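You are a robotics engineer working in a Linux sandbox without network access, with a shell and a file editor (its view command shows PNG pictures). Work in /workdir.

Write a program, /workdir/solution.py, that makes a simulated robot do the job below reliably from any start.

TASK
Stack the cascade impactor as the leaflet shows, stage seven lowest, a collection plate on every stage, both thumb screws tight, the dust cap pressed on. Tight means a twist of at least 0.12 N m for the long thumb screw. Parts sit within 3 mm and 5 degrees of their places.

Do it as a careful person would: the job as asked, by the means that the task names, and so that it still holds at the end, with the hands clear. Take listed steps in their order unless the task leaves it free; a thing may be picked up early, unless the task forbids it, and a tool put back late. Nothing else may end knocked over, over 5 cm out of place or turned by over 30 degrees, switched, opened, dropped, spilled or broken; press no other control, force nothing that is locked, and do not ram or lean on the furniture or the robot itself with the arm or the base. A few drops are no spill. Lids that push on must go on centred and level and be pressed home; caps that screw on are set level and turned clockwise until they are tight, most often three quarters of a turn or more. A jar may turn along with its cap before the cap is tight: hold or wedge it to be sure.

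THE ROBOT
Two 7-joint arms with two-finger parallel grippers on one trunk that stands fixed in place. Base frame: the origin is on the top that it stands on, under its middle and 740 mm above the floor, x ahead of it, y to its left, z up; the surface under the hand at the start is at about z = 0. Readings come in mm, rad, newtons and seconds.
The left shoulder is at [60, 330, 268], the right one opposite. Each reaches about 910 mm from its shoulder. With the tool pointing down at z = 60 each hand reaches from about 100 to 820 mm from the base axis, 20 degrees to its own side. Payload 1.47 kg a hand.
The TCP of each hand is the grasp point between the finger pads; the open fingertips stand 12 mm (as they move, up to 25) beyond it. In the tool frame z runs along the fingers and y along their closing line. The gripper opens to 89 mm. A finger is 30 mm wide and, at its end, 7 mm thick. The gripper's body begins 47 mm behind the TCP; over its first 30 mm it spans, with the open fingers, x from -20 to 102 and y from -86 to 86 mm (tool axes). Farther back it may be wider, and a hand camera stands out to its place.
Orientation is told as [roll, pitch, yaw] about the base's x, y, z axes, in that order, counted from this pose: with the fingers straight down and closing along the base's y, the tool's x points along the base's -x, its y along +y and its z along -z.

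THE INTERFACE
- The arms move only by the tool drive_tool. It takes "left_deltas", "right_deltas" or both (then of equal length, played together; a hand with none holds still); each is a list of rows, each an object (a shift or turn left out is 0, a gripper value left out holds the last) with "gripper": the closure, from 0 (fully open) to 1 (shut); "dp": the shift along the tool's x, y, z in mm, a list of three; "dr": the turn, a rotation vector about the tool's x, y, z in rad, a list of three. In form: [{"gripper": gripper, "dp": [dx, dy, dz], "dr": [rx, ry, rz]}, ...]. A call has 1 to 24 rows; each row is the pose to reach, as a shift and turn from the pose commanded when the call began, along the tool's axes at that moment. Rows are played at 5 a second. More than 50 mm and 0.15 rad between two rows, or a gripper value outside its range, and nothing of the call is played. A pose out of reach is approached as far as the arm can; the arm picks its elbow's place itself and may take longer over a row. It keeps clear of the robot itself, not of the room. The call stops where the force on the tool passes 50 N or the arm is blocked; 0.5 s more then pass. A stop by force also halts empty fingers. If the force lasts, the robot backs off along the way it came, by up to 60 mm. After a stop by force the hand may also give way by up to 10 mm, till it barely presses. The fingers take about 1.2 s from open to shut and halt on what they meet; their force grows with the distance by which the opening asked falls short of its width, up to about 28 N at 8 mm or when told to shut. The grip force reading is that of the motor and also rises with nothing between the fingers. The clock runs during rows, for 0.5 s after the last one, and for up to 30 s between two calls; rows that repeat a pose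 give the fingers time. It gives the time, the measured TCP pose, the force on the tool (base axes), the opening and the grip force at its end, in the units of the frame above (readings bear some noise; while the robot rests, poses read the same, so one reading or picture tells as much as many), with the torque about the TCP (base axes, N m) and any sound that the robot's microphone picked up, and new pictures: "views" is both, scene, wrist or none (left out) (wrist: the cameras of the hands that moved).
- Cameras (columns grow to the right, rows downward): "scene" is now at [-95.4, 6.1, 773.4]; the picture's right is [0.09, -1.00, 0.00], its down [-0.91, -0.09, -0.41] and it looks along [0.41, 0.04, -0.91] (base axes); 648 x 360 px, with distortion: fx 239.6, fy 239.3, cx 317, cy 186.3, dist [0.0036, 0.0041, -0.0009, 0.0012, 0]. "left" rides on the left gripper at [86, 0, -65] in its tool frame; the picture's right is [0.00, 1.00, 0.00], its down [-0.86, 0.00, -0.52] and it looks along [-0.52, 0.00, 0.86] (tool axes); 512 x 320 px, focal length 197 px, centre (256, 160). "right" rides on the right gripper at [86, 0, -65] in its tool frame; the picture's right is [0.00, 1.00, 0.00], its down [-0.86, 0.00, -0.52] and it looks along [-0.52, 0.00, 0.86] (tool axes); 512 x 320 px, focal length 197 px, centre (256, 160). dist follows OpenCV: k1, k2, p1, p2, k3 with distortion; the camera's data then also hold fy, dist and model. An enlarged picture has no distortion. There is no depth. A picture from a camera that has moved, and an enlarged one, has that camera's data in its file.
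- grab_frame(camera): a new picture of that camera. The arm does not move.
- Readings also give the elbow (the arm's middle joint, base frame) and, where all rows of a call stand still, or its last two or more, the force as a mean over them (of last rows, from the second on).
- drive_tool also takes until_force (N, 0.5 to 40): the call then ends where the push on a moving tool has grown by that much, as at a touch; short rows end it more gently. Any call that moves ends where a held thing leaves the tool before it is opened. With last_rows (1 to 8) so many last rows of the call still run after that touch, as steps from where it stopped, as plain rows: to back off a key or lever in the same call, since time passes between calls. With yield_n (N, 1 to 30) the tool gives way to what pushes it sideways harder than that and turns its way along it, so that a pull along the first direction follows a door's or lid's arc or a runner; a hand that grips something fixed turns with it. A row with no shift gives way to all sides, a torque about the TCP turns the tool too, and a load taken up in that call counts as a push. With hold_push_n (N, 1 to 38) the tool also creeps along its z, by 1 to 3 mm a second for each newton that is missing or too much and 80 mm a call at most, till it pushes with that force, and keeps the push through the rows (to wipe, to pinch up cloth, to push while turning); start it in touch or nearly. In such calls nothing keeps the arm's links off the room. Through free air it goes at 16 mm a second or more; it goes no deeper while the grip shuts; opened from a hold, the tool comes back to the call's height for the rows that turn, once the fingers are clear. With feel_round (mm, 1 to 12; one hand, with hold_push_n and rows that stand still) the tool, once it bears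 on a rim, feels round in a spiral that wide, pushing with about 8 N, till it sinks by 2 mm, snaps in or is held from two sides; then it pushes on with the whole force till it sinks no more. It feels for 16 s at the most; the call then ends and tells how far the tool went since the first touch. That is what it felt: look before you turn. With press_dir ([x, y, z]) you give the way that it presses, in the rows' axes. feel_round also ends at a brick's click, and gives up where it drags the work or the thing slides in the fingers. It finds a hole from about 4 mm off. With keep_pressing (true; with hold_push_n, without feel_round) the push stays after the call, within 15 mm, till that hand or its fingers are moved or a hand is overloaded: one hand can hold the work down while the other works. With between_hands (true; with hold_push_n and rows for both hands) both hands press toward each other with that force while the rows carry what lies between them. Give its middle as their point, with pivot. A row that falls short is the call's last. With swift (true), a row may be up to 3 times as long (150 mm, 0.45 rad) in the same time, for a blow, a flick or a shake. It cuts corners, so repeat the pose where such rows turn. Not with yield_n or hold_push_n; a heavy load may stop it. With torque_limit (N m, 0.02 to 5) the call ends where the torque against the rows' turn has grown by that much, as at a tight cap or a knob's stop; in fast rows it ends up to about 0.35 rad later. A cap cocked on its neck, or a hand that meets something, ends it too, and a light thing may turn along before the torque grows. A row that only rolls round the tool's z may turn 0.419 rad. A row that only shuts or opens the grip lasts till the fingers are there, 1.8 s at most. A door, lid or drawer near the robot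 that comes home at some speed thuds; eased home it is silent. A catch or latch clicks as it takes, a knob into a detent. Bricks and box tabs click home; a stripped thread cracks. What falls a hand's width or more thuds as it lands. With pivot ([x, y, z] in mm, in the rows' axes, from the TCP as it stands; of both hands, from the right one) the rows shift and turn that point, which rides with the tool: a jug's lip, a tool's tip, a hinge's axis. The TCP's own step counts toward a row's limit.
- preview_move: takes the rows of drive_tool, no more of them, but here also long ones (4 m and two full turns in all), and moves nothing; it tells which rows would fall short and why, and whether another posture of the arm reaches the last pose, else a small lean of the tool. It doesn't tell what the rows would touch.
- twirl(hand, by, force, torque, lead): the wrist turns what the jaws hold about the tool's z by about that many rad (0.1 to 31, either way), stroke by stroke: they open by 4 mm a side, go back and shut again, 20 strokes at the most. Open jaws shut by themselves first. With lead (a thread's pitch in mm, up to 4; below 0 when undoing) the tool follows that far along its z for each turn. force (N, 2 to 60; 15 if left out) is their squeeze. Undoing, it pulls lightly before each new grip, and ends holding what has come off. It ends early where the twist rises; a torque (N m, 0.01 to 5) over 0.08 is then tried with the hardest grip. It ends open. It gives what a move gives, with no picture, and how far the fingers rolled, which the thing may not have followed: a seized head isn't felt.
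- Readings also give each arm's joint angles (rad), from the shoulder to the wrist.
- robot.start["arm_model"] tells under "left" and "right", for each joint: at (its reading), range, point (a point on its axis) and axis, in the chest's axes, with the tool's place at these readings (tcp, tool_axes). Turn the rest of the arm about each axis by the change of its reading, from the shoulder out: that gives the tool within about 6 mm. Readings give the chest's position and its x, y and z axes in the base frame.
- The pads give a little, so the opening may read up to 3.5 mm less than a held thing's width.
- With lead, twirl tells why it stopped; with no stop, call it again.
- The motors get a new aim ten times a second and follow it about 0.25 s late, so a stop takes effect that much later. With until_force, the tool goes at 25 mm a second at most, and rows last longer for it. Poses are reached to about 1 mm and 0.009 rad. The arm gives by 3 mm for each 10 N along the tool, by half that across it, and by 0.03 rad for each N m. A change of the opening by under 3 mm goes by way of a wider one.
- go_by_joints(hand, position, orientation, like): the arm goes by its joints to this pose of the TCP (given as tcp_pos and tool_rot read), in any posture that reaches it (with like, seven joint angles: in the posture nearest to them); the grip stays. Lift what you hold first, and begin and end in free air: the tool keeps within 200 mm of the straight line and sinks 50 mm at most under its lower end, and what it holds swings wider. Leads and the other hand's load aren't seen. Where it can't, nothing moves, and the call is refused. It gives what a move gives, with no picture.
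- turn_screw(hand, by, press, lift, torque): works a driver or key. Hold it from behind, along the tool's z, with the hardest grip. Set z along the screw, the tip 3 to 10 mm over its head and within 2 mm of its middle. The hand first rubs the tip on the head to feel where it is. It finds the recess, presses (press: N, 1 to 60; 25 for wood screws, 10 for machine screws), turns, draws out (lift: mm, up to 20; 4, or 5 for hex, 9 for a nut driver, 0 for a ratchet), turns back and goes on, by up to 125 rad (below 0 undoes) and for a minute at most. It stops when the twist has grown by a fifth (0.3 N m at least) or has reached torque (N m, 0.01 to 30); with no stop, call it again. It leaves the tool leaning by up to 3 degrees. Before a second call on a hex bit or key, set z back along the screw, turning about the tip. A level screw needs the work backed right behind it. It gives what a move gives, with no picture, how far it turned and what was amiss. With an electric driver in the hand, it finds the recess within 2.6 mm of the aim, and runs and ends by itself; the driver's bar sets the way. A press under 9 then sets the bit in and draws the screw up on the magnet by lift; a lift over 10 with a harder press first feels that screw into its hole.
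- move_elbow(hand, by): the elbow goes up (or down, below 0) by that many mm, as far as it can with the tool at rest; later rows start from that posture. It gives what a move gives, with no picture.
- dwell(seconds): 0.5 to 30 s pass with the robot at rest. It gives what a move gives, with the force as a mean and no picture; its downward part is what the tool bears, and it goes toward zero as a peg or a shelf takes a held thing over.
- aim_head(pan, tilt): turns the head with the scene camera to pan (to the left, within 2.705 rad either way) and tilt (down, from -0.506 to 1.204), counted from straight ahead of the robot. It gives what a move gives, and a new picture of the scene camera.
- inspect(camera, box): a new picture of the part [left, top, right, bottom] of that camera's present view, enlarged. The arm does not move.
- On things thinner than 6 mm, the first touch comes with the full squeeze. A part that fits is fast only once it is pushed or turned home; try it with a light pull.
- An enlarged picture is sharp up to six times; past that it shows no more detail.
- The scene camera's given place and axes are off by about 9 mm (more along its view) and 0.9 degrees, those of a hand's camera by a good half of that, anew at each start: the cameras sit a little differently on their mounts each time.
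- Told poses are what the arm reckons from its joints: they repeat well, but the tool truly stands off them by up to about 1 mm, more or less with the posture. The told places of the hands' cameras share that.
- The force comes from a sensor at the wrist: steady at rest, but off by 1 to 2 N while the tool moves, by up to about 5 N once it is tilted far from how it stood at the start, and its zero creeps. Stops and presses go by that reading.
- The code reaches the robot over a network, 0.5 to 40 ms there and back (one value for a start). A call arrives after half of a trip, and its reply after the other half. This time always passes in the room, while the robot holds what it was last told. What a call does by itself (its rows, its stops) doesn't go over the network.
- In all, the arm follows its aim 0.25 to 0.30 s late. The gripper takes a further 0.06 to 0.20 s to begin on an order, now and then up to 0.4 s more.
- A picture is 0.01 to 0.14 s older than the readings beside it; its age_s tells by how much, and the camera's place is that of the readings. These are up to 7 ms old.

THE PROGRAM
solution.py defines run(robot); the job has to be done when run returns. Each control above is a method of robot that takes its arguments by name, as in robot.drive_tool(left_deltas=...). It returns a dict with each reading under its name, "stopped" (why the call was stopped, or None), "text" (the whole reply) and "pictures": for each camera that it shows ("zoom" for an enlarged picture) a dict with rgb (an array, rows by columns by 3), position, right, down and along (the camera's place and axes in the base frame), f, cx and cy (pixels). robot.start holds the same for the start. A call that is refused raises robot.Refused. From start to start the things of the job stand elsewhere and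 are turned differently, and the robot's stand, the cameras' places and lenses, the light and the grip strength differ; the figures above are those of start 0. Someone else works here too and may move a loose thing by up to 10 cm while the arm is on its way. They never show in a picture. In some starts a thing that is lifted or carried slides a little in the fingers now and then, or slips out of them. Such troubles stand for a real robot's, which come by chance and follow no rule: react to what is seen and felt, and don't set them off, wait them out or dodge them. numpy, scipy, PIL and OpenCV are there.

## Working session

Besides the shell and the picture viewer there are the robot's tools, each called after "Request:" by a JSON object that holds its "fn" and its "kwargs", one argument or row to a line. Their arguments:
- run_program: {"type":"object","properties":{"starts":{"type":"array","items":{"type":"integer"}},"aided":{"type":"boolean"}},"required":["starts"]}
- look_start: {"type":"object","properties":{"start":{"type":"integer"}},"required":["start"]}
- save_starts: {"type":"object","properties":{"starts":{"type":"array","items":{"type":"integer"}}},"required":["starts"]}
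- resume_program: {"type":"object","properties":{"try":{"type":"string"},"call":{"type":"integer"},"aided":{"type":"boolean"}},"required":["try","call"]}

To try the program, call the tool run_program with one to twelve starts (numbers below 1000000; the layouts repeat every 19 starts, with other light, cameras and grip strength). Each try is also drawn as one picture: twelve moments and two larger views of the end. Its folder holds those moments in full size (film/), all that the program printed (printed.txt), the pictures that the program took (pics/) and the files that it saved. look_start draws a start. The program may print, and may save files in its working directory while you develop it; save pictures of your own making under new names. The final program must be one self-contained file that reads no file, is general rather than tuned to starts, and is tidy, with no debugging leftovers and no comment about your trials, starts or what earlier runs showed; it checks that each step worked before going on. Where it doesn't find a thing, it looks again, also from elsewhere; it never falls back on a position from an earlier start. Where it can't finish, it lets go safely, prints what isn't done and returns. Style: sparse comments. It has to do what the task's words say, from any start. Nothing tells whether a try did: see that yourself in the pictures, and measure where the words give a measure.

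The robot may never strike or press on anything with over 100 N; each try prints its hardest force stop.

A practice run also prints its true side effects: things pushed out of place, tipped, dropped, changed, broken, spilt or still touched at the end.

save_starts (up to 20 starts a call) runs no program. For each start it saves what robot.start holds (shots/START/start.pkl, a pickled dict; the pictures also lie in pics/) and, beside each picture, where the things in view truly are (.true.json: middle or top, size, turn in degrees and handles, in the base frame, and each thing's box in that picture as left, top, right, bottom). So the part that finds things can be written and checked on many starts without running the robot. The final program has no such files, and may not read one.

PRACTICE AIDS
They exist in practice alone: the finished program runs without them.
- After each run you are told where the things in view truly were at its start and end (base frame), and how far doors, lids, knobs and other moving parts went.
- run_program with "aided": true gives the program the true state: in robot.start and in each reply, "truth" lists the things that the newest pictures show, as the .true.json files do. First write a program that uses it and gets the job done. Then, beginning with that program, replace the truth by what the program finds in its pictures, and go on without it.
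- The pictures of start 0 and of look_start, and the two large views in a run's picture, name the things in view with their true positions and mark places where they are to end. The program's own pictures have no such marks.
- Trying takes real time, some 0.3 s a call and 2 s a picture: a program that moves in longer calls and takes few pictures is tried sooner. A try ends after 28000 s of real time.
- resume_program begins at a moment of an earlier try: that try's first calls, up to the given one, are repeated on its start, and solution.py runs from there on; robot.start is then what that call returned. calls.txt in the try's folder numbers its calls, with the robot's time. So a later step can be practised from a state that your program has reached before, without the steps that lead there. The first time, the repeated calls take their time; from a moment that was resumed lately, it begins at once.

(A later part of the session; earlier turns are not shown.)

```bash
cd /workdir; cat src/h_job.py
```

```text
# ---------------------------------------------------------------- the job

STACKED = ['filter'] + [name for colour in STAGE_ORDER for name in (f'{colour} stage', 'plate')] + ['cone']
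TIGHT = 0.18
BASE_SHIFT = 43.0
YOKE_TOP = SEAT_HEIGHT + len(STAGE_ORDER) * STAGE_PITCH + CONE_SHOULDER + YOKE.height
SCREW_START, SCREW_HOME, CAP_DEPTH = 71.0, 65.3, 11.0


def kind_of(name):
    return {'filter': FILTER, 'plate': PLATE, 'cone': CONE}.get(name, STAGE)


def limited(vector, length):
    return unit(vector) * min(norm(vector), length)


class Job(Recovery):
    @property
    def base(self):
        return self.find('base')[0]

    def stacked(self, kind):
        return [thing for thing in self.stack if thing.kind is kind]

    def seat(self):
        """The middle of the shoulder on which the next stage rests."""
        stages = self.stacked(STAGE)
        return stages[-1].at + STAGE_PITCH * UP if stages else self.base.at + SEAT_HEIGHT * UP

    def locate(self, arm, outline, at, yaw=0.0, slack=8, sweep=0.0, depth=1.5):
        """The place and turn of an outline on the stack, whose height is known."""
        view = arm.close_up(at + outline[:, 0] @ turn(2, yaw).T, slack + 3)
        found, axes, score = view.fit(outline, at, turn(2, yaw), slack, depth, (0, 0, sweep))
        DEBUG('locate', at, found - at, round(yaw_of(axes) - wrap(yaw), 3), score)
        if score < 0.18:
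            raise Trouble('the stack is not as it should be')
        return found, yaw_of(axes)

    def locate_seat(self, arm):
        at = self.locate(arm, spigot(0), self.seat(), slack=8 if self.stack else 25)[0]
        if not self.stacked(STAGE):
            self.base.at[:2], self.base.rough = at[:2], False
        return at

    def locate_base(self, arm):
        self.locate_seat(arm)
        self.base.yaw = self.locate(arm, FOOTPRINT, self.base.at, self.base.yaw, 3, 0.45)[1]

    def locate_posts(self, arm):
        foot, self.base.yaw = self.locate(arm, FOOTPRINT, self.base.at, self.base.yaw, 5, 0.12)
        self.base.at[:2] = foot[:2]

    def fetch(self, name, kind, goal, yaws=lambda: YAWS, lift=HOVER):
        """Brings a part over its place, handing it on by way of the table where one grasp cannot do it."""
        for _ in range(3):
            placers = self.placers(kind, goal(), yaws(), lift)
            arm = next((arm for arm in self.arms if arm.load), None) or self.pick(name, placers)
            extra = min([cost for (taker, lean), cost in placers.items()
                         if taker is arm and abs(lean - arm.load.lean) < 0.1], default=np.inf)
            direct = kind is SCREW or extra <= RELAY_COST + 2 * arm.load.thing.relayed
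            for _ in range(4 * int(direct)):
                way = self.plan_release([arm], arm.load, goal(), yaws(), lift)
                if way and self.approach(way):
                    DEBUG('over', arm.hand, round(arm.load.lean, 2), 'cost %.2f' % way.cost, way.postures[0])
                    return arm, yaw_of(way.axes)
            self.set_aside(arm, self.placers(kind, goal(), yaws(), lift) if direct else placers)
        raise Trouble(f'the {name} could not be brought to its place')

    def site_cost(self, at):
        """How hard it is to work on a stack at this place."""
        base, here = self.base, self.base.at
        base.at = at
        ways = [self.plan_release(self.arms, ideal_load(STAGE, 0), at + z * UP, YAWS[::2]) for z in (34, 90, 125, 160)]
        ways += [self.plan_grasp(Thing(SCREW, self.post(side) + SCREW_HOME * UP), self.arms) for side in (1, -1)]
        base.at = here
        return np.mean([min(way.cost, 3) if way else 3 for way in ways])

    def reach_post(self, lag):
        """Brings a hand over one of the base's posts, by preference the one that lags more."""
        def planner():
            ways = [(self.plan_grasp(Thing(POST, self.post(side)), self.arms, lean), norm(lag(side)) / 5)
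                    for side in (1, -1) for lean in (0.0, -0.2, 0.25, -0.4)]
            return min(ways, key=lambda entry: entry[0].cost - entry[1] if entry[0] else np.inf)[0]

        way = self.reach(planner, POST.width + FINGER_GAP)
        self.scan(way.arm.picture(), False)
        self.locate_base(way.arm)
        return way, min((1, -1), key=lambda side: apart(self.post(side), way.tcp))

    def drag_post(self, way, side, by):
        arm = way.arm
        if not self.grasp(arm, Thing(POST, self.post(side)), way.axes):
            return self.failed_ways.append(way)
        self.base.at, self.base.relayed = self.base.at + 0.7 * self.drag(arm, POST, by, 25), True
        self.locate_base(arm)

    def ease_base(self):
        """Walks the base a little way off an arm's column, where it stands too near to be worked on."""
        nearest = min(apart(self.post(side), shoulder(hand)) for side in (-1, 0, 1) for hand in SIDE)
        if self.base.relayed or nearest > 150:
            return
        self.base.rough = False
        way, side = self.reach_post(lambda side: np.zeros(3))
        here, yaw, blocks = self.base.at.copy(), self.base.yaw, self.blocks(self.base)
        rim = rectangle(85, 45, 5)[:, 0] @ turn(2, yaw).T
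        sites = [at for at in here + BASE_SHIFT * heading(YAWS) if block_distance(at + rim, blocks).min() > 8]
        site = min([here] + sites, key=self.site_cost)

        def lag(end):
            return site + end * POST_SPAN * heading(self.base.yaw + wrap(yaw - self.base.yaw, np.pi)) - self.post(end)

        DEBUG('ease', here, site - here, way.arm.hand, way.cost, way.axes[2, 0])
        for _ in range(6):
            by = limited(lag(side), np.clip(BASE_SHIFT / 2 + norm(lag(side)) - norm(lag(-side)), 0, BASE_SHIFT))
            if norm(by) < 6:
                return
            self.drag_post(way, side, by)
            if max(norm(lag(1)), norm(lag(-1))) < 9:
                return
            way, side = self.reach_post(lag)

    def prepare(self):
        if self.cells is None:
            self.survey()
        for arm in self.arms:
            with suppress(Blocked):
                if not arm.calibrated:
                    self.calibrate(arm)
        with suppress(Blocked):
            self.ease_base()

    def make_way(self):
        """Moves parts off that the growing stack would hem in."""
        for level, name in enumerate(STACKED + ['yoke', 'cap']):
            things = [t for t in self.named(name) if apart(t.at, self.base.at) < 150 and not t.relayed]
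            if not things or name == 'plate' or level <= len(self.stack):
                continue
            thing, fixtures = things[0], self.fixtures
            height = SEAT_HEIGHT + level * STAGE_PITCH / 2 if name in STACKED else YOKE_TOP + 20
            self.fixtures = fixtures + [block(self.base.at, height, 31)]
            if thing.kind is CAP:
                self.fixtures.append(block(self.base.at, height, 3, (74, 16), self.base.yaw))
            later = [self.plan_grasp(thing, self.arms, lean) for lean in (0.0, -0.2)]
            self.fixtures = fixtures
            now = self.plan_grasp(thing, self.arms)
            hemmed_in = now and all(not way or way.cost > now.cost + 1.3 for way in later)
            if hemmed_in and len(self.free_spots(thing.kind, [now.arm])) > 2:
                DEBUG('make way', name, now.cost, [way and way.cost for way in later])
                placers = self.placers(thing.kind, self.base.at + 160 * UP, YAWS, HOVER)
                self.set_aside(self.pick(name, {}), placers)

    def stack_part(self, name):
        kind = kind_of(name)
        if kind is STAGE:
            self.make_way()
        inlay = kind in (PLATE, FILTER)
        rest = LUG_HEIGHT * UP * inlay
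        arm, yaw = self.fetch(name, kind, lambda: self.seat() + rest)
        for _ in range(4):
            self.check_load(arm)
            self.look_past_load(arm)
            goal = self.locate_seat(arm) + rest
            # the play of each joint is used to keep the stack plumb
            plumb = limited((self.base.at - goal) * [0.7, 0.7, 0], 0 if inlay else 0.45)
            gap = self.lower(arm, goal + plumb, yaw, 5 if inlay else 8)
            DEBUG('placed', name, 'gap', gap, arm.read('force'), arm.pose[0] + arm.pose[1] @ arm.load.at - goal, 'drift', (goal - self.base.at)[:2])
            if gap > (2.2 if inlay else 3):
                arm.shift((HOVER - gap) * UP, step=15)
                continue
            thing = self.let_go(arm)
            at = self.locate(arm, kind.outline, goal)[0]
            if apart(at, goal) < 1.7:
                thing.at = np.r_[at[:2], (self.seat() + rest)[2]]
                return self.stack.append(thing)
            thing.at = at + 2 * UP
            if not self.take(arm, thing, arm.aim[1]):
                break
        raise Trouble(f'the {name} does not go into its seat')

    def look_past_load(self, arm):
        """Where the load hides what is below it, shifts the hand along its closing line to the freer side."""
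        if arm.load.thing.kind is YOKE or arm.load.lean > 0.1:
            tcp, axes = arm.aim
            places = tcp + np.outer([85, -85, 60, -60], axes[:, 1])
            q, reached = follow(arm.hand, np.array([arm.joints] * 4), places, axes)
            costs = np.where(reached, crowding(self.space(arm).clearance(q)), np.inf) + awkwardness(q) + [0, 0, 1, 1]
            if costs.min() < np.inf:
                arm.move(places[costs.argmin()])

    def fit_yoke(self):
        base, cone = self.base, self.stacked(CONE)[0]
        arm, yaw = self.fetch('yoke', YOKE, lambda: cone.at + CONE_SHOULDER * UP, lambda: base.yaw + YAWS[::12])
        for _ in range(4):
            self.look_past_load(arm)
            self.check_load(arm)
            goal = self.locate(arm, CONE.outline, cone.at)[0] + CONE_SHOULDER * UP
            self.locate_posts(arm)
            cone.at[:2] = goal[:2]
            yaw += wrap(base.yaw - yaw, np.pi)
            gap = self.lower(arm, goal, yaw, 33)
            DEBUG('placed yoke gap', gap, arm.read('force'), arm.pose[0] + arm.pose[1] @ arm.load.at - goal, 'drift', (goal - base.at)[:2])
            if gap < 5:
                yoke = self.let_go(arm)
                yoke.at = cone.at + CONE_SHOULDER * UP
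                yoke.yaw = self.locate(arm, YOKE.outline, yoke.at, base.yaw, 3, 0.12)[1]
                return self.stack.append(yoke)
            arm.shift((HOVER - gap) * UP, step=8)
        raise Trouble('the yoke does not go over the tube')

    def post(self, side):
        return self.base.at + side * POST_SPAN * heading(self.base.yaw)

    def hole(self, side):
        yoke = self.stacked(YOKE)[0]
        return yoke.at + side * POST_SPAN * heading(yoke.yaw) + YOKE.height * UP

    def enter_yoke(self, arm, side, yaw):
        """Threads the held screw through the yoke, which would tip unfelt if the tip missed the hole."""
        def see_yoke(at, axes, slack):
            view = arm.close_up(at + YOKE.outline[:, 0] @ axes.T)
            return view.fit(YOKE.outline, at, axes, slack, 0, (0, 0.12, 0.12))[:2]

        yoke = self.stacked(YOKE)[0]
        for nudge in (0, 0, 0.7, -0.7, 1.4, -1.4):
            self.check_load(arm)
            arm.move(*arm.load.tool_pose(self.hole(side) + (24 + 16 * min(arm.load.lean, 0)) * UP, yaw), step=10)
            at, axes = see_yoke(yoke.at, turn(2, yoke.yaw), 5)
            yoke.at[:2], yoke.yaw = at[:2], yaw_of(axes)
            view = arm.close_up(self.hole(side) + np.outer([0, 55], UP), 12)
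            self.check_tip(arm, view, 4)
            hole, _, score = view.fit(YOKE_HOLE, self.hole(side), np.eye(3), 5, pivot=np.zeros(3))
            DEBUG('hole', hole, score, hole - self.hole(side), axes[2, 0])
            if score < 0.2:
                continue
            aim = hole + nudge * heading(yaw)
            arm.move(*arm.load.tool_pose(aim + 2.5 * UP, yaw), step=5)
            arm.settle(arm.load.at, aim, 0.2)
            if arm.shift(-6.5 * UP, step=0.8, until_force=3):
                tipped = side * (axes - see_yoke(at, axes, 0.5)[1])[2, 0]
                DEBUG('tipped', tipped * 100)
                if tipped < 0.045 and arm.shift(-25 * UP, step=2, until_force=3):
                    return aim
            arm.move(arm.load.tool_pose(aim + 30 * UP, yaw)[0], step=3)
        raise Trouble('the screw does not go through the yoke')

    def insert_screw(self, side):
        arm, yaw = self.fetch('screw', SCREW, lambda: self.post(side) + SCREW_HOME * UP, lift=170)
        hole = self.enter_yoke(arm, side, yaw)
        post = hole * [1, 1, 0] + limited((self.post(side) - hole) * [1, 1, 0], 2)
        for aim in post + np.vstack([np.zeros(3), 2.5 * heading(YAWS[::6]), 5 * heading(YAWS[1::3])]):
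            tip = aim + (POST_HEIGHT + 4) * UP
            axes = spin(np.cross(UP, unit(hole - tip))) @ arm.load.tool_pose(tip, yaw)[1]
            arm.move(tip - axes @ arm.load.at, axes, step=4, until_force=4)
            if arm.height_over(tip) < 3:
                arm.shift(-14 * UP, step=1, until_force=4)
            DEBUG('post', arm.height_over(post), arm.read('force'), (self.post(side) - hole)[:2])
            if abs(arm.height_over(post) - SCREW_START + 0.5) < 2.6:
                self.stack.append(Thing(SCREW, np.r_[hole[:2], SCREW_START]))
                return self.let_go(arm, 80)
            arm.shift(max(-arm.height_over(tip), 3) * UP, step=3)
        arm.move(*arm.load.tool_pose(hole + 30 * UP, yaw), step=4)
        raise Trouble('the screw does not find its post')

    def screw_at(self, side):
        return min(self.stacked(SCREW), key=lambda thing: apart(thing.at, self.post(side)))

    def see_knob(self, arm, screw):
        """Corrects a screw's place if its knob shows clearly, and gives the TCP for a grip on it."""
        view = arm.close_up(screw.at + SCREW.outline[:, 0], SCREW.border)
        at, _, score = view.fit(SCREW.outline, screw.at, np.eye(3), 8, 6)
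        DEBUG('knob', arm.hand, at, at - screw.at, score, (at - self.base.at)[:2] - POST_SPAN * heading(self.base.yaw)[:2] * np.sign((at - self.base.at) @ heading(self.base.yaw)))
        if score > 0.25:
            screw.at = at
        return grasp_pose(SCREW, screw.at, DOWN)

    def reach_knob(self, screw):
        """Puts open fingers round a knob; gives the arm and the angles between which its hand can roll."""
        inward = heading(bearing(self.base.at - screw.at))
        # from over the yoke the camera would not see the post
        poses = [(tcp, axes, 0.6 * (axes[:, 0] @ inward > 0.4)) for tcp, axes, _ in grasp_poses(screw, 0.0)]
        way = self.reach(partial(self.plan, self.arms, poses, fingers_for(SCREW), 80, screw), SCREW.width + FINGER_GAP)
        arm = way.arm
        with suppress(Trouble):
            self.locate_posts(arm)
        tcp = self.see_knob(arm, screw)
        if not (arm.move(tcp + 20 * UP, step=15) and arm.move(tcp, step=4, until_force=5)):
            raise Trouble('the knob is not where it should be')
        angles, sign = np.linspace(-2.8, 2.8, 57), joint_signs(arm.hand)[6]
        clear = self.space(arm, screw).clearance(np.c_[np.tile(arm.joints[:6], (57, 1)), sign * angles]) > 3
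        now = np.argmin(np.abs(angles - sign * arm.joints[6]))
        ends = []
        for onward in (-1, 1):
            free = angles[now::onward][np.logical_and.accumulate(clear[now::onward])]
            playable = (end for end in free[::-4] if arm.can_play(arm.roll_rows(end + 0.1 * onward)))
            ends.append(next(playable, angles[now]))
        DEBUG('roll range', ends)
        if ends[1] - ends[0] < 1:
            self.failed_ways.append(way)
            raise Trouble('no room to turn the knob')
        return arm, *ends

    def wind_back(self, arm, screw, angle):
        """Rolls the open hand back for a new stroke and centres it on the knob, lest it rock the stack."""
        arm.roll(angle, SCREW.width + FINGER_GAP)
        tcp = self.see_knob(arm, screw)
        arm.move(tcp)
        arm.settle(np.zeros(3), tcp, 0.5)

    def run_down(self, side):
        """Spins a screw in with long, light strokes until it is nearly home."""
        screw = self.screw_at(side)
        arm, first, last = self.reach_knob(screw)
        for _ in np.arange(0, 70, last - first):
            self.wind_back(arm, screw, first)
            stroke = min(last - first, (screw.at[2] - SCREW_HOME - 0.3) / THREAD_PITCH * 2 * np.pi)
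            if screw.at[2] > SCREW_START - 1:
                # the thread takes only while the screw stands plumb
                arm.grip(SCREW.width - 3)
                arm.shift((self.post(side) - screw.at) * [1, 1, 0], step=1, until_force=5)
            free = stroke > 0 and arm.roll(first + stroke, SCREW.width - 3, torque_limit=0.08)
            screw.at[2] -= free * stroke / (2 * np.pi) * THREAD_PITCH
            if not free or stroke < last - first:
                break
        else:
            raise Trouble('the thread does not take')
        DEBUG('run down to', screw.at[2])
        arm.grip(SCREW.width + FINGER_GAP)
        arm.shift(80 * UP, step=15)

    def tighten(self, side):
        screw = self.screw_at(side)
        arm, first, last = self.reach_knob(screw)
        turned, tight = 0, False
        while turned < 45 and not tight:
            self.wind_back(arm, screw, first + 0.3)
            tight = arm.twirl(last - first - 0.5, TIGHT if turned < 20 else 0.8 * TIGHT)
            turned += last - first - 0.5
        arm.grip(SCREW.width + FINGER_GAP)
        arm.shift(50 * UP, step=15)
        screw.at[2] = SCREW_HOME
        proud = self.touch_top(arm, screw.at + SCREW.height * UP)
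        screw.at[2] += np.clip(proud, 0, SCREW_START - SCREW_HOME)
        DEBUG('tight', tight, turned, 'proud', proud)
        arm.shift(70 * UP, step=15)
        if not tight or proud > 2.5:
            raise Trouble('the screw is not tight')

    def touch_top(self, arm, top):
        """Touches a part with the shut fingers, and tells how much higher it is than it should be."""
        tcp = top + fingertip(4) * UP
        arm.grip(4)
        if arm.move(tcp + 25 * UP, step=15) and arm.move(tcp + 7 * UP, step=5, until_force=3):
            arm.shift(-12 * UP, step=0.8, until_force=3)
        return arm.pose[0][2] - tcp[2]

    def put_cap(self):
        cone = self.stacked(CONE)[0]
        arm, yaw = self.fetch('cap', CAP, lambda: cone.at + (CONE.height - CAP_DEPTH) * UP)
        for _ in range(4):
            self.check_load(arm)
            self.look_past_load(arm)
            goal = self.locate(arm, TUBE_TOP, cone.at + CONE.height * UP, depth=0)[0] - CAP_DEPTH * UP
            gap = self.lower(arm, goal, yaw, CAP_DEPTH + 3)
            DEBUG('cap', gap, arm.read('force'))
            if gap < CAP_DEPTH / 2:
                cap = self.let_go(arm)
                cap.at = goal
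                return self.stack.append(cap)
            arm.shift((HOVER - gap) * UP, step=15)
        raise Trouble('the cap does not go over the tube')

    def press_cap(self):
        cap = self.stacked(CAP)[0]
        arm = self.reach(lambda: self.plan_grasp(cap, self.arms), 50).arm
        top = self.locate(arm, CAP.outline, cap.at, depth=0)[0] + CAP.height * UP
        if self.touch_top(arm, top) < CAP_DEPTH / 2:
            arm.drive([{}] * 10, hold_push_n=22)
        proud, push = arm.pose[0][2] - fingertip(4) - top[2], arm.read('force')[2]
        DEBUG('pressed', proud, arm.read('force'))
        arm.shift(HOVER * UP, step=15)
        if abs(proud) > 3 or push < 15:
            raise Trouble('the cap is not home')

    def review_stack(self, name):
        """Looks whether the stack is still in its place, and whether the next part has come to lie on it."""
        arms = [arm for arm in self.arms if arm.calibrated and not arm.load]
        if not arms:
            return
        base, cones = self.base, self.stacked(CONE)
        crown, top = (TUBE_TOP, cones[0].at + CONE.height * UP) if cones else (spigot(0), self.seat())
        poses = [(top + 150 * UP, down(yaw, lean), -lean) for yaw in YAWS for lean in (0, -0.2)]
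        arm = self.reach(lambda: self.plan(arms, poses, hand_spheres(60), 0), 60).arm
        whole = np.vstack([crown + np.outer([1, 0, 0], top[2] * UP), FOOTPRINT])
        view = arm.picture()
        fits = [view.fit(whole, base.at + by, turn(2, base.yaw), 16, 0, (0, 0, 0.5))
                for by in grid(*[np.arange(-105, 106, 30)] * 2, [0])]
        unmoved = view.fit(whole, base.at, turn(2, base.yaw), 6, 0, (0, 0, 0.05))
        for at, axes, _ in [unmoved] + sorted(fits, key=lambda fit: -fit[2])[:2]:
            at = at + top[2] * UP
            seen, _, score = arm.close_up(at + crown[:, 0]).fit(crown, at, np.eye(3), 6, 1.5)
            DEBUG('review', top, seen, base.yaw, yaw_of(axes), score)
            if score > 0.33:
                twist = wrap(yaw_of(axes) - base.yaw)
                for thing in self.stack + [base] if apart(seen, top) > 3 else []:
                    thing.at, thing.yaw = np.r_[seen[:2], top[2]] + turn(2, twist) @ (thing.at - top), thing.yaw + twist
                break
        self.scan(view, False)
        if name in STACKED:
            kind = kind_of(name)
            at = self.seat() + 3 * UP
            seen = examine(arm.close_up(at + kind.outline[:, 0], 25), kind, at, 20, 2)
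            DEBUG('on top', seen and (seen.name, seen.at, seen.score))
            if seen and seen.name == name and seen.score > 0.3:
                seen.relayed = True
                self.things.append(seen)

    def free_hands(self, keep=None):
        """Lifts the hands clear, and puts down what they still hold."""
        for arm in self.arms:
            arm.aim = arm.pose
            if arm.load and arm.call('dwell', seconds=1.5) and not arm.holds():
                if arm.load.thing.kind in SECTIONS:
                    self.fallen, self.fell_at = arm.load.thing, arm.pose[0] * [1, 1, 0]
                arm.load = None
                self.doubt(arm.pose[0])
            if not arm.load and arm.opening < 30:
                arm.grip(min(arm.read('grip_width') + FINGER_GAP, FULL_OPENING))
            for _ in range(5):
                if self.space(arm).clearance(arm.joints)[0] < 10 and arm.pose[0][2] < 400 or arm.pose[0][2] < 130:
                    arm.shift(45 * UP, step=5)
        for arm in self.arms:
            if arm.load and arm.load.thing is self.fallen:
                self.put_fallen_down(arm)
            elif arm.load and arm.load.thing.kind is not keep:
                self.set_aside(arm, {})

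    def attempt(self, name, step):
        done, self.failed_ways = len(self.stack), []
        for trial in range(6):
            try:
                if trial:
                    self.free_hands(keep=SCREW)
                    with suppress(Blocked):
                        self.review_stack(name)
                if self.fallen and (trial < 3 or not self.named(self.fallen.name)):
                    self.recover()
                self.fallen = None
                return len(self.stack) > done or step()
            except Trouble as trouble:
                print(f'{name}: {trouble}')
                DEBUG('TROUBLE', name, trouble)
        raise Trouble('gave up after six attempts')

    def give_up(self):
        try:
            self.free_hands()
        except Trouble:
            for arm in self.arms:
                if arm.load:
                    arm.load = None
                    arm.shift(-arm.pose[0][2] * UP, step=5, until_force=3)
                    arm.grip(FULL_OPENING)
                    arm.shift(HOVER * UP)

    def steps(self):
        steps = [('survey', self.prepare)] + [(name, partial(self.stack_part, name)) for name in STACKED]
        steps.append(('yoke', self.fit_yoke))
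        for side in (1, -1):
            steps += [('screw', partial(self.insert_screw, side)), ('screwing in', partial(self.run_down, side))]
        steps += [('tightening', partial(self.tighten, side)) for side in (-1, 1)]
        return steps + [('cap', self.put_cap), ('pressing the cap', self.press_cap)]


def run(robot):
    job = Job(robot)
    steps = job.steps()
    try:
        while steps:
            job.attempt(*steps[0])
            del steps[0]
            DEBUG(_state(job))
        print('The impactor is assembled.')
    except Trouble as trouble:
        print(f"Stopped: {trouble}. Not done: {', '.join(name for name, _ in steps)}.")
        job.give_up()
```

```bash
cd /workdir; sed -n 1,30p runs/040_start241/debug.txt | cut -c1-260; echo ...; sed -n 195,272p runs/040_start241/debug.txt | cut -c1-220; ls runs/040_start241 runs/040_start241/film
```

```text
29 calib left blue stage 4 [-2.71 -6.63 -1.21] [-1.72  9.19  4.49] [283.51  24.36  22.01] [-0.2  -0.59 -0.38  0.21  0.67 -0.05  0.37  0.67  0.02 -0.39 -0.79  0.37]
29 TROUBLE survey the left camera could not be calibrated
44 calib left black stage 4 [-2.29 -7.56 -1.84] [-4.78  7.34  3.88] [210.27 -38.25  22.01] [-0.21 -0.53  0.08  0.21  0.58 -0.29  0.34  0.58  0.08 -0.35 -0.66  0.13]
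44 TROUBLE survey the left camera could not be calibrated
51 route 60 2 28 3
58 route 60 2 34 3
64 calib left red stage 6 [-2.52 -5.99 -1.36] [1.38 7.89 5.58] [  99.37 -101.43   22.01] [-0.42  0.11 -0.36  0.18  0.05  0.08 -0.32  0.64 -0.15  0.77 -0.57 -0.05  1.21 -0.72 -0.03 -1.83  0.41  0.23]
64 route 60 6 37 3
81 calib right blue stage 6 [ 2.6   6.47 -4.64] [-0.42  3.79  0.31] [282.71  24.62  21.97] [-1.07 -1.14 -0.39  0.14 -1.16 -0.3   0.01 11.22  0.55 -7.83  2.88  0.21  0.95 -0.26 -0.28  1.99 -0.16  0.27]
81 TROUBLE survey the right camera could not be calibrated
83 route 60 45 40 4
88 review [ 307.39 -230.58   34.  ] [ 321.6  -227.89   32.5 ] -0.82 -0.87 0.04
89 review [ 307.39 -230.58   34.  ] [ 335.61 -226.81   34.16] -0.82 -0.83 0.58
89 route 60 13 38 3
106 calib right black stage 6 [ 2.99  6.72 -4.27] [-1.6   0.53 -1.18] [209.38 -38.7   21.97] [ 0.22 -0.6   0.35  0.01 -0.98 -0.06 -0.44  3.69 -0.01 -2.43 -0.14 -0.71  0.17 -0.59  0.3   2.96  2.18  0.02]
106 STATE
107 route 60 7 60 3
109 route 60 7 53 3
114 seen filter left [415.52 -42.56   0.  ] ('filter', array([414.58, -41.58,   0.97]), 0.72) cost 0.82 [ 0.67  0.46  0.14  2.06 -0.1   0.62 -1.21]
119 grip True 39.3 27.6 [-0.1  0.  -0.1] [-0.19  0.18  0.21]
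123 over left 0.0 cost 0.89 [ 1.14  0.68 -0.04  1.54  0.03  0.92  0.05]
124 load [ 0.11  0.   27.7 ] [-0.07 -0.22 27.31] 0.41 [ 0.79 -0.32 26.5 ] 0.02 0.47
125 locate [ 334.92 -226.52   34.  ] [ 0.54 -0.11  0.41] 0.0 0.38
129    * drive_tool left stopped in row 11 (left hand): the force on the tool changed by as much as was asked; the commanded pose now lies on the row's line, as far along as the tool got
129 placed filter gap -0.22 [-0.2  0.3 -0.2] [-0.15 -0.13 -0.22] drift [0. 0.]
132 locate [ 335.46 -226.63   36.41] [ 0.32 -0.82 -0.19] 0.0 0.44
132 STATE
137 seen black stage left [209.15 -37.53   0.  ] ('black stage', array([209.98, -38.05,   0.4 ]), 0.47) cost 0.34 [ 1.07  0.18  0.11  2.52 -0.05  0.45 -0.35]
142 grip True 55.2 27.2 [-0.2  0.1  0.2] [-0.27 -0.25 -0.31]
145 over left 0.0 cost 0.82 [ 1.14  0.69 -0.04  1.54  0.03  0.92  0.05]
...
614 load [ 0.25  0.   26.9 ] [-0.2   0.46 26.61] 0.54 [-0.29  0.42 26.87] -0.01 0.56
615 locate [ 335.86 -226.15  160.  ] [-0.68 -0.62  0.49] 0.0 0.56
616 locate [ 335.38 -226.58    0.  ] [-1.33 -0.46 -0.41] 0.01 0.38
621    * drive_tool right stopped in row 23 (right hand): the force on the tool changed by as much as was asked; the commanded pose now lies on the row's line, as far along as the tool got
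621 placed yoke gap -0.1 [-0.6 -0.6  0.4] [ 0.15  0.26 -0.1 ] drift [1.14 0.27]
624 locate [ 335.19 -226.77  192.  ] [-0.14 -1.2  -0.31] -0.0 0.64
624 STATE
632 seen screw right [ 616.65 -519.94    8.  ] ('screw', array([ 617.22, -520.72,    8.92]), 0.6) cost 0.37 [-0.38  0.44  0.07  1.61 -0.03  1.1  -0.05]
638 grip True 24.0 27.6 [-0.4 -0.1 -0.2] [-0.38 -0.21  0.18]
641 over right 0.0 cost 0.65 [ 0.25 -0.53 -0.06  2.49 -0.03  1.18 -0.05]
642 load [  0.31   0.   168.6 ] [ -0.3    0.53 168.76] 0.5 [ -1.03   0.47 168.92] -0.0 0.5
643 tip [ -0.8   -1.31 168.76] 0.56
646 tip [ -0.74  -1.32 168.75] 0.45
646 hole [ 375.9  -271.81  203.  ] 0.44 [ 0.   -0.11  0.  ] -0.01
658 tipped -0.38
661    * drive_tool right stopped in row 9 (right hand): the force on the tool changed by as much as was asked; the commanded pose now lies on the row's line, as far along as the tool got
661 post 70.85 [-0.6 -0.2 -0.1] [-1.06  0.77]
663 STATE
665 locate [ 334.04 -227.04    0.  ] [-1.14 -0.56 -1.29] 0.01 0.28
666 knob right [ 375.41 -271.58   71.84] [-0.49  0.23  0.84] 0.61 [ 1.44 -0.24]
670 roll range [-2.8, 2.8]
672 knob right [ 373.9  -271.05   71.66] [-1.51  0.54 -0.17] 0.49 [-0.07  0.3 ]
678 knob right [ 371.9  -273.57   71.21] [-2.   -2.52  0.44] 0.49 [-2.07 -2.22]
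683    * drive_tool right stopped in row 4 (right hand): the force on the tool changed by as much as was asked; the commanded pose now lies on the row's line, as far along as the tool got
686 knob right [ 370.77 -275.29   70.13] [-1.13 -1.72 -0.19] 0.49 [-3.2  -3.94]
690    * drive_tool right stopped in row 4 (right hand): the force on the tool changed by as much as was asked; the commanded pose now lies on the row's line, as far along as the tool got
693 knob right [ 370.28 -277.27   69.24] [-0.49 -1.98  0.  ] 0.52 [-3.69 -5.92]
701 knob right [ 368.69 -279.73   68.24] [-1.59 -2.47 -0.1 ] 0.57 [-5.28 -8.39]
707 knob right [ 366.62 -281.41   67.47] [-2.07 -1.68  0.12] 0.58 [ -7.36 -10.06]
711 knob right [ 364.64 -284.13   66.68] [-1.98 -2.72  0.1 ] 0.6 [ -9.33 -12.78]
719 knob right [ 362.73 -285.64   65.79] [-1.91 -1.51  0.  ] 0.59 [-11.24 -14.29]
721 run down to 65.6
723 STATE
728 seen screw right [ 598.8  -585.92    8.  ] ('screw', array([ 599.06, -585.83,    8.76]), 0.6) cost 0.31 [-0.5   0.47  0.07  1.56 -0.04  1.11  0.1 ]
734 grip True 23.7 27.8 [-0.2  0.  -0.1] [-0.23  0.42 -0.22]
737 over right 0.0 cost 0.66 [ 0.58 -0.71 -0.02  2.61 -0.01  1.25  0.05]
738 load [  0.41   0.   168.2 ] [ -0.49   0.34 168.42] 0.51 [  0.71   0.36 168.42] 0.01 0.51
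739 tip [ -0.45   0.9  168.42] 0.46
742 tip [ -0.41   0.8  168.42] 0.51
742 hole [ 299.51 -185.5   203.  ] 0.54 [0.17 0.29 0.  ] 0.01
746 tipped -1.45
749    * drive_tool right stopped in row 8 (right hand): the force on the tool changed by as much as was asked; the commanded pose now lies on the row's line, as far along as the tool got
749 post 74.81 [-0.2 -0.1  0.4] [-7.68  1.64]
752    * drive_tool right stopped in row 8 (right hand): the force on the tool changed by as much as was asked; the commanded pose now lies on the row's line, as far along as the tool got
752 post 74.68 [-0.2  0.1  0.2] [-7.68  1.64]
755    * drive_tool right stopped in row 8 (right hand): the force on the tool changed by as much as was asked; the commanded pose now lies on the row's line, as far along as the tool got
755 post 74.75 [-0.2  0.3  0.2] [-7.68  1.64]
758    * drive_tool right stopped in row 13 (right hand): the force on the tool changed by as much as was asked; the commanded pose now lies on the row's line, as far along as the tool got
758 post 70.86 [-0.2  0.   0.5] [-7.68  1.64]
760 STATE
762 locate [ 332.9 -227.6    0. ] [7.09 0.13 1.5 ] 0.09 0.13
763 knob right [ 302.12 -184.88   71.86] [2.61 0.62 0.86] 0.5 [10.28 -1.02]
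767 roll range [-2.8, 2.8]
769 knob right [ 300.78 -184.42   71.31] [-1.33  0.47 -0.56] 0.41 [ 8.95 -0.55]
772    * drive_tool right stopped in row 9 (right hand): the force on the tool changed by as much as was asked; the commanded pose now lies on the row's line, as far along as the tool got
775 knob right [ 292.22 -184.96   71.03] [-8.56 -0.54  0.62] 0.4 [ 0.39 -1.1 ]
782 knob right [ 291.04 -182.56   69.68] [-1.18  2.4  -0.46] 0.47 [-0.79  1.31]
787 knob right [ 290.3  -181.44   69.36] [-0.74  1.12  0.57] 0.47 [-1.53  2.42]
792 knob right [ 288.39 -182.12   68.59] [-1.91 -0.68  0.12] 0.46 [-3.44  1.74]
797 knob right [ 287.42 -181.24   68.08] [-0.97  0.88  0.39] 0.47 [-4.41  2.63]
804 knob right [ 286.65 -180.22   67.02] [-0.77  1.02 -0.17] 0.49 [-5.18  3.64]
809 knob right [ 285.66 -178.97   66.67] [-0.99  1.25  0.54] 0.48 [-6.17  4.9 ]
812    * drive_tool right stopped in row 13 (right hand): the torque grew by the amount asked; the commanded pose is now the measured one
812 run down to 66.67
814 STATE
817 locate [ 332.9 -227.6    0. ] [-1.05  5.61 -1.5 ] 0.08 0.23
818 knob right [ 286.44 -178.37   66.67] [0.78 0.59 0.  ] 0.56 [-0.91  3.39]
822 roll range [-2.8, 2.8]
824 knob right [ 284.85 -177.92   65.87] [-1.59  0.45 -0.79] 0.47 [-2.5   3.84]
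826    * twirl right fingers rolled: 0.192 | strokes: 2 | stopped: the twist at the wrist rose to the torque asked for
832    * drive_tool right stopped in row 13 (right hand): the force on the tool changed by as much as was asked; the commanded pose now lies on the row's line, as far along as the tool got
832 tight True 5.1 proud 0.35
833 STATE
837 locate [ 331.85 -222.      0.  ] [-2.11  3.37 -1.5 ] 0.01 0.28
838 knob right [ 365.1  -281.5    70.34] [2.37 4.14 4.74] 0.1 [ -9.36 -22.86]
840    * drive_tool right stopped in row 5 (right hand): the force on the tool changed by as much as was asked; the commanded pose now lies on the row's line, as far along as the tool got
840 TROUBLE tightening the knob is not where it should be
845 review [ 335.19 -226.77  222.  ] [ 331.98 -217.53  223.5 ] -0.73 -0.73 0.69
runs/040_start241:
calls.txt
debug.txt
film
film.png
pics
printed.txt
solution.py
state106.pkl
state132.pkl
state155.pkl
state186.pkl
state211.pkl
state253.pkl
state276.pkl
state298.pkl
state320.pkl
state350.pkl
state386.pkl
state408.pkl
state431.pkl
state458.pkl
state487.pkl
state530.pkl
state576.pkl
state624.pkl
state663.pkl
state723.pkl
state760.pkl
state814.pkl
state833.pkl
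views.pkl

runs/040_start241/film:
00_0s.png
01_40s.png
02_85s.png
03_125s.png
04_200s.png
05_280s.png
06_427s.png
07_588s.png
08_726s.png
09_851s.png
10_1056s.png
11_1187s.png
```

```bash
cd /workdir; cat src/f_handling.py
```

```text
# ---------------------------------------------------------------- taking parts up and setting them down

YAWS = np.arange(24) * np.pi / 12
LEANS = ([0.0], [-0.2, 0.25], [-0.4, 0.5, 0.75])
FINGER_GAP = 11.0
RELAY_COST = 0.8


def grasp_pose(kind, at, axes):
    """The TCP for a grasp; leaning fingers take the part near their lower corner."""
    dip = axes[2, 0]
    contact = np.array([-np.clip(40 * dip, -8, 8), 0, fingertip(kind.width)])
    return at + (kind.bite + 5 * abs(dip)) * UP - axes @ contact


def lean_cost(lean):
    return abs(lean) + 0.4 * (abs(lean) > 0.1) + 0.15 * (lean > 0.1)


def grasp_poses(thing, lean):
    yaws = thing.yaw + np.array([0, np.pi]) if thing.kind in (YOKE, ROD) else YAWS
    return [(grasp_pose(thing.kind, thing.at, axes), axes, lean_cost(lean)) for axes in down(yaws, lean)]


def fingers_for(kind):
    return hand_spheres(kind.width + FINGER_GAP, kind.width)


def ideal_load(kind, lean):
    at, axes = np.zeros(3), down(0, lean)
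    return Load(Thing(kind, at), (grasp_pose(kind, at, axes), axes), at, np.eye(3))


def yaw_of(axes):
    return bearing(axes[:, 1]) - np.pi / 2


class Handling(Bench):
    def calibrate(self, arm):
        """Finds how the camera sits on the hand by looking at one part from several sides."""
        marks = [thing for thing in self.things if thing.kind not in (BASE, YOKE)]
        for mark in sorted(marks, key=lambda t: abs(apart(t.at, shoulder(arm.hand)) - 380) - 300 * (t.kind is STAGE)):
            outward = bearing(mark.at - shoulder(arm.hand)) + np.pi
            tcp = mark.at + (mark.kind.height + 130) * UP
            ways = [self.plan([arm], [(tcp, down(outward + twist), 0)], arm.spheres(), 90) for twist in (-1.7, 0, 1.7)]
            if all(way and way.cost < 1 for way in ways):
                break
        else:
            raise Blocked(f'nothing to calibrate the {arm.hand} camera on')
        top = mark.kind.height * UP
        sightings = []
        for way in ways:
            for q in way.postures[[-1, 0]] if self.approach(way) else []:
                self.go(arm, q)
                view = arm.close_up(mark.at + mark.kind.outline[:, 0], 28 + mark.kind.border)
                seen = examine(view, mark.kind, mark.at, 30, 30)
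                if seen:
                    at = view.fit(seen.kind.outline, seen.at, np.eye(3), 2, 6)[0]
                    sightings.append((view.told, (at + top - view.position) @ view.axes))
                    mark.at[:2] = np.mean([told.position + told.axes @ point for told, point in sightings], 0)[:2]

        def misfit(x):
            rows = [x[:3] / [6, 6, 12], x[3:6] / 0.012, [(x[8] - mark.at[2] - top[2]) / 0.5]]
            for told, point in sightings:
                view = arm.mounted(told, x[:6])
                expected = (x[6:] - view.position) @ view.axes
                rows += [(expected[:2] / expected[2] * point[2] - point[:2]) / 0.12, [expected[2] - point[2]]]
            return np.concatenate(rows)

        fit = least_squares(misfit, np.r_[arm.mount, mark.at + top], loss='soft_l1', x_scale='jac')
        DEBUG('calib', arm.hand, mark.name, len(sightings), fit.x[:3], fit.x[3:6] * 1000, fit.x[6:], fit.fun[7:])
        if len(sightings) < 5 or np.any(np.sort(np.abs(fit.fun[7:]))[-2:] > [6, 12]):
            self.doubt(mark.at)
            self.failed_ways += ways
            raise Trouble(f'the {arm.hand} camera could not be calibrated')
        arm.mount, arm.calibrated = fit.x[:6], True

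    def reach(self, planner, opening):
        """Brings an empty hand to the top of a way that the planner gives, and gives that way."""
        for way in filter(None, (planner() for _ in range(5))):
            if not way.arm.calibrated:
                self.calibrate(way.arm)
            elif way.arm.grip(opening) and self.approach(way):
                return way
        raise Blocked('no hand gets there')

    def doubt(self, at):
        self.unseen = np.maximum(self.unseen, 20 * np.exp(-(apart(self.cells, at) / 110) ** 2))

    def find(self, name):
        for look in range(8):
            if self.named(name):
                return self.named(name)
            if look == 2:
                for arm in self.arms:
                    with suppress(Blocked):
                        self.withdraw(arm)
                self.unseen = np.maximum(self.unseen, 1)
                self.scan(self.overview(0.0)[1], True)
            else:
                self.look_elsewhere()
        colour, _, noun = name.rpartition(' ')
        self.fallen = next((Thing(kind, self.fell_at, colour=colour) for kind in SECTIONS if kind.name == noun), None)
        raise Trouble(f'the {name} is nowhere to be seen')

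    def plan_grasp(self, thing, arms, lean=0.0):
        lift = 80 if thing.kind is SCREW else HOVER
        return self.plan(arms, grasp_poses(thing, lean), fingers_for(thing.kind), lift, thing)

    def plan_release(self, arms, load, at, yaws, lift=HOVER):
        poses = [(*load.tool_pose(at, yaw), lean_cost(load.lean)) for yaw in yaws]
        return self.plan(arms, poses, fingers_for(load.thing.kind), lift, raised=8)

    def placers(self, kind, goal, yaws, lift):
        """The (arm, lean) grasps with which a part can be put in its place, the best first, with their extra cost."""
        costs = {}
        for leans in LEANS:
            for arm, lean in product(self.arms, leans):
                way = self.plan_release([arm], ideal_load(kind, lean), goal, yaws, lift)
                if way and not (kind is SCREW and lean > 0.3):
                    costs[arm, lean] = way.cost
            if kind is not SCREW and min(costs.values(), default=9) < 1.4:
                break
        if not costs:
            raise Blocked(f'no hand gets at the place of the {kind.name}')
        return {grasp: costs[grasp] - min(costs.values()) for grasp in sorted(costs, key=costs.get)}

    def choose(self, things, placers):
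        """The part to take and the way to it, by a grasp that can also place it where possible."""
        best, choice = np.inf, None
        for leans, thing in product(LEANS, things):
            relay = np.inf if thing.kind is SCREW else RELAY_COST + 2 * thing.relayed
            for arm, lean in product(self.arms, leans):
                onward = min(placers.get((arm, lean), np.inf), relay)
                way = onward + lean_cost(lean) + 0.3 < best and self.plan_grasp(thing, [arm], lean)
                if way and way.cost + onward < best:
                    best, choice = way.cost + onward, (thing, way)
            if best < 1.4 + lean_cost(leans[0]) - any(lean for _, lean in list(placers)[:1]):
                break
        if not choice:
            self.reconsider(things[0])
            raise Blocked(f'no hand gets at the {things[0].name}')
        return choice

    def reconsider(self, thing):
        """Looks again for a part that is out of reach, and trims the margin round the leaflet if it stands in that."""
        gap = block_distance(thing.at, leaflet_blocks(*self.leaflet, 0)) - thing.kind.width / 2
        self.fixtures[:-1] = leaflet_blocks(*self.leaflet, np.clip(gap, -8, 8))
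        self.doubt(thing.at)
        self.look_elsewhere()
        for yoke in self.named('yoke') if thing.kind is YOKE else []:
            if not self.plan_grasp(yoke, self.arms):
                yoke.at = yoke.at + self.pull_clear(yoke)

    def drag(self, arm, kind, by, force):
        """Slides the grasped part over the table, lets go, and tells how far the hand got with it."""
        start = arm.pose[0]
        arm.shift(by, step=3, until_force=force)
        by = (arm.pose[0] - start) * [1, 1, 0]
        DEBUG('dragged', kind.name, by, arm.read('force'), arm.read('moment'))
        arm.grip(kind.width + FINGER_GAP)
        arm.shift(HOVER * UP, step=15)
        return by

    def pull_clear(self, thing):
        """Drags a long part, by any stretch that a hand gets at, to where it has more room; gives the shift."""
        kind, blocks, shifts = thing.kind, self.blocks(thing), 35 * heading(YAWS)
        along = np.outer(np.linspace(-0.8, 0.8, 9) * kind.length, heading(thing.yaw))
        poses = [pose for at, lean in product(thing.at + along[2:-2], (0.0, -0.2, 0.25, 0.5))
                 for pose in grasp_poses(Thing(kind, at, thing.yaw), lean)]
        way = self.reach(partial(self.plan, self.arms, poses, fingers_for(kind), HOVER, thing), 50)
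        if not self.grasp(way.arm, thing, way.axes, way.tcp):
            self.failed_ways.append(way)
            raise Trouble(f'the {thing.name} could not be pulled clear')
        q, reached = follow(way.arm.hand, np.array([way.arm.joints] * len(shifts)), way.tcp + shifts, way.axes)
        free = reached & (self.space(way.arm, thing).clearance(q) > 1)
        room = sum(block_distance(thing.at + along + shifts[:, None] + z * UP, blocks).min(1) for z in (0, 150))
        return self.drag(way.arm, kind, shifts[np.argmax(room + 1000 * free)] * free.any(), 8)

    def pick(self, name, placers):
        """Takes a part up, and gives the arm that holds it."""
        for _ in range(9):
            base = self.find('base')[0]
            things = sorted(self.find(name), key=lambda t: (not t.relayed, apart(t.at, base.at)))
            thing, way = self.choose(things, placers)
            arm, kind, planned = way.arm, thing.kind, thing.at.copy()
            if not arm.calibrated:
                self.calibrate(arm)
                continue
            arm.grip(max(kind.width + FINGER_GAP, 50))
            if not self.approach(way):
                continue
            self.scan(arm.picture(), False)
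            thing = min(self.named(name) or [thing], key=lambda t: apart(t.at, planned))
            if apart(thing.at, planned) > 25:
                continue
            slack = 22 if thing.rough else 8
            view = arm.close_up(thing.at + kind.outline[:, 0] @ turn(2, thing.yaw).T, slack + kind.border)
            seen = examine(view, kind, thing.at, slack, 4, thing.yaw)
            DEBUG('seen', name, arm.hand, planned, seen and (seen.name, seen.at, round(seen.score, 2)), 'cost %.2f' % way.cost, way.postures[0])
            if not seen or not seen.resembles(thing):
                self.things = [t for t in self.things if t is not thing]
                self.doubt(planned)
                self.failed_ways.append(way)
                continue
            top = seen.at + kind.height * UP
            seen.at = view.on_plane(view.pixels(top), planned[2] + kind.height) - kind.height * UP
            self.note(seen)
            if thing in self.things:
                self.things[self.things.index(thing)] = seen
            if seen.name == name:
                if self.take(arm, seen, way.axes):
                    return arm
                self.failed_ways.append(way)
        raise Trouble(f'the {name} could not be taken up')

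    def grasp(self, arm, thing, axes, tcp=None):
        """Shuts the fingers on a part that stands below the hand; goes back up if that does not work."""
        kind = thing.kind
        tcp, rise = grasp_pose(kind, thing.at, axes) if tcp is None else tcp, way_up(thing, axes)
        above = tcp + (arm.aim[0] - tcp)[2] * rise
        if not hand_fits(fingers_for(kind), tcp, above, axes, self.blocks(thing), -1):
            return False
        if not (arm.reaches(tcp, axes) and arm.move(above, axes)):
            return False
        arm.grip(kind.width + FINGER_GAP)
        there = arm.move(tcp + 45 * rise, step=20) and arm.move(tcp, step=5, until_force=5)
        if there:
            arm.settle(np.zeros(3), tcp, 0.8, level=True)
        width = arm.grip(0) if there else 0
        DEBUG('grip', there, width, arm.read('finger_force'), arm.read('force'), arm.pose[0] - tcp)
        if -4.5 < width - kind.width < 1.5:
            return True
        arm.grip(kind.width + FINGER_GAP)
        arm.move(above)
        return False

    def take(self, arm, thing, axes):
        """Grasps a part and lifts it; tells whether that worked."""
        if thing.kind is YOKE:
            axes = turn(2, wrap(thing.yaw - yaw_of(axes), np.pi)) @ axes
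        height = arm.aim[0][2]
        if not self.grasp(arm, thing, axes):
            return False
        arm.load = Load(thing, arm.pose, thing.at, turn(2, yaw_of(axes)))
        arm.load.at[1], arm.load.axes = 0, axes.T @ turn(2, yaw_of(axes))
        self.things = [other for other in self.things if other is not thing and self.lacking(other.name)]
        arm.shift((height - arm.aim[0][2]) * way_up(thing, axes), step=12)
        return True

    def check_load(self, arm):
        thing = arm.load.thing
        if not arm.holds():
            raise Dropped(f'the {thing.name} has slipped out')
        if thing.kind is SCREW and arm.load.lean < -0.3:
            self.measure_knob(arm)
        elif thing is not self.fallen:
            self.measure_load(arm)
        if thing.kind is SCREW:
            self.check_tip(arm, arm.close_up(arm.on_load(SCREW_TIP[:, 0]), 27), 22)

    def measure_knob(self, arm):
        """Measures how far along its axis a screw sits in the fingers, from the side."""
        view, up = arm.close_up(arm.on_load(SCREW.waist * UP), 40), arm.load.axes.T[2:]
        tcp, axes = view.tool
        tips = arm.load.at + np.linspace(-5, 5, 51)[:, None] * up
        arm.load.at = tips[support([view], SCREW, tcp + (tips + SCREW.waist * up) @ axes.T, up @ axes.T, 0).argmax()]

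    def measure_load(self, arm):
        """Measures how the part sits in the fingers."""
        load, kind = arm.load, arm.load.thing.kind
        view = arm.close_up(arm.on_load(kind.outline[:, 0]), kind.border + 3)
        tcp, axes = view.tool
        at, turned, score = view.fit(kind.outline, tcp + axes @ load.at, axes @ load.axes, (kind.length / 2, 1.5), 8)
        tipped = view.fit(kind.outline, at, turned, (3, 0.5), 4, (0, 0.3, 0))
        DEBUG('load', load.at, (at - tcp) @ axes, round(score, 2), (tipped[0] - tcp) @ axes, rotvec(turned.T @ tipped[1])[1].round(3), round(tipped[2], 2))
        if kind is not SCREW and tipped[2] > 1.15 * score and norm(rotvec(turned.T @ tipped[1])) > 0.03:
            at, turned, score = tipped
        if score < 0.15:
            raise Trouble(f'the {load.thing.name} sits badly in the fingers')
        arm.load = Load(load.thing, view.tool, at, turned)

    def check_tip(self, arm, view, slack):
        """Measures how the held screw slants."""
        tcp, axes = view.tool
        at, turned = tcp + axes @ arm.load.at, axes @ arm.load.axes
        fits = [view.fit(SCREW_TIP, at, turned, (reach, slack), pivot=np.zeros(3)) for reach in {slack, min(slack, 6)}]
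        tip, _, score = max(fits, key=lambda fit: fit[2] / (1 + (norm(fit[0] - at) / 40) ** 2))
        DEBUG('tip', (tip - tcp) @ axes, score)
        if score < 0.2:
            raise Trouble('the screw sits badly in the fingers')
        knob = at + SCREW.height * turned[:, 2]
        up = unit(knob - tip)
        arm.load = Load(arm.load.thing, view.tool, knob - SCREW.height * up, spin(np.cross(turned[:, 2], up)) @ turned)

    def lower(self, arm, goal, yaw, entry, force=5.0):
        """Lowers the load until it touches, and tells how far above the goal that is."""
        tcp, axes = arm.load.tool_pose(goal, yaw)
        if not (arm.move(np.r_[tcp[:2], arm.aim[0][2]], axes) and arm.move(tcp + (entry + 22) * UP, step=15)):
            raise Trouble(f'the way down with the {arm.load.thing.name} was cut short')
        if arm.move(tcp + entry * UP, step=4, until_force=force):
            arm.settle(arm.load.at, goal)
            arm.shift(-(entry + 4) * UP, step=0.8, until_force=force)
        return arm.height_over(goal)

    def let_go(self, arm, rise=HOVER):
        thing, arm.load = arm.load.thing, None
        arm.grip(thing.kind.width + FINGER_GAP)
        arm.shift(rise * UP, step=15)
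        return thing

    def room(self, kind, spots, yaws):
        """The gap round a part that is set down at each of these spots with each of these turns."""
        along = np.unique(np.linspace(-0.55, 0.55, 5) * (kind.length - kind.width))
        points = spots[..., None, None, :] + heading(yaws)[:, None] * along[:, None] - 20 * UP
        return block_distance(points, self.blocks()).min(-1) - kind.width / 2

    def free_spots(self, kind, arms):
        hull = cv2.convexHull(np.array(self.on_table)[:, :2].astype(np.float32))
        cells = grid(np.arange(100, 650, 12.0), np.arange(-650, 651, 12.0), [0.0])
        cells = cells[[cv2.pointPolygonTest(hull, tuple(cell[:2]), False) > 0 for cell in cells]]
        cells = cells[apart(cells, self.named('base')[0].at) > 120]
        room = self.room(kind, cells, YAWS[:12 if kind is YOKE else 1]).max(1)
        from_tall = block_distance(cells + 70 * UP, [b for b in self.blocks() if b[-1] > 70])
        strain = sum(np.maximum(np.abs(apart(cells, shoulder(arm.hand)) - 400) - 120, 0) for arm in arms)
        merit = np.minimum(room, 35) + np.minimum(from_tall, 140) / 2 - strain / 4 - apart(cells, arms[0].pose[0]) / 50
        return distinct(cells[room > 10][np.argsort(-merit[room > 10])], 40, 10)

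    def plan_put_down(self, arm, spot):
        kind = arm.load.thing.kind
        yaws = YAWS + wrap(arm.load.thing.yaw, YAWS[1])
        if kind is not SCREW:
            yaws = yaws[self.room(kind, spot, yaws) > 8]
        return self.plan_release([arm], arm.load, spot, yaws)

    def good_spots(self, arm, placers):
        """Spots for the load, first those from which one of these grasps takes it on easily."""
        thing, grasps, spare = arm.load.thing, list(placers.items())[:3], []
        for spot in self.free_spots(thing.kind, [arm] + [taker for (taker, _), _ in grasps[:1]]):
            way = self.plan_put_down(arm, spot)
            if way:
                there = Thing(thing.kind, spot, yaw_of(way.axes))
                onward = [(self.plan_grasp(there, [taker], lean), extra - lean_cost(lean))
                          for (taker, lean), extra in grasps]
                cost = min((grasp.cost + extra if grasp else np.inf for grasp, extra in onward), default=0)
                cost += way.cost - lean_cost(arm.load.lean)
                if cost < 1.5:
                    yield spot
                else:
                    spare.append((cost, spot))
        yield from (spot for _, spot in sorted(spare, key=lambda entry: entry[0])[:4])
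        yield thing.at * [1, 1, 0]

    def set_aside(self, arm, placers):
        thing = arm.load.thing
        for spot in [thing.at] * 3 if thing.kind is SCREW else self.good_spots(arm, placers):
            way = self.plan_put_down(arm, spot)
            if not way or not self.approach(way):
                continue
            self.scan(arm.picture(), False)
            if thing.kind is not SCREW and self.room(thing.kind, spot, np.array([yaw_of(way.axes)])) < 4:
                continue
            self.check_load(arm)
            gap = self.lower(arm, spot, yaw_of(way.axes), STAND_HEIGHT if thing.kind is SCREW else 4)
            DEBUG('aside', spot, gap, way.cost)
            if gap > 4:
                arm.shift((HOVER - gap) * UP)
                continue
            self.let_go(arm)
            thing.at, thing.yaw, thing.relayed = spot.copy(), yaw_of(way.axes), True
            self.things.append(thing)
            return
        raise Blocked(f'no free spot for the {thing.name}')
```

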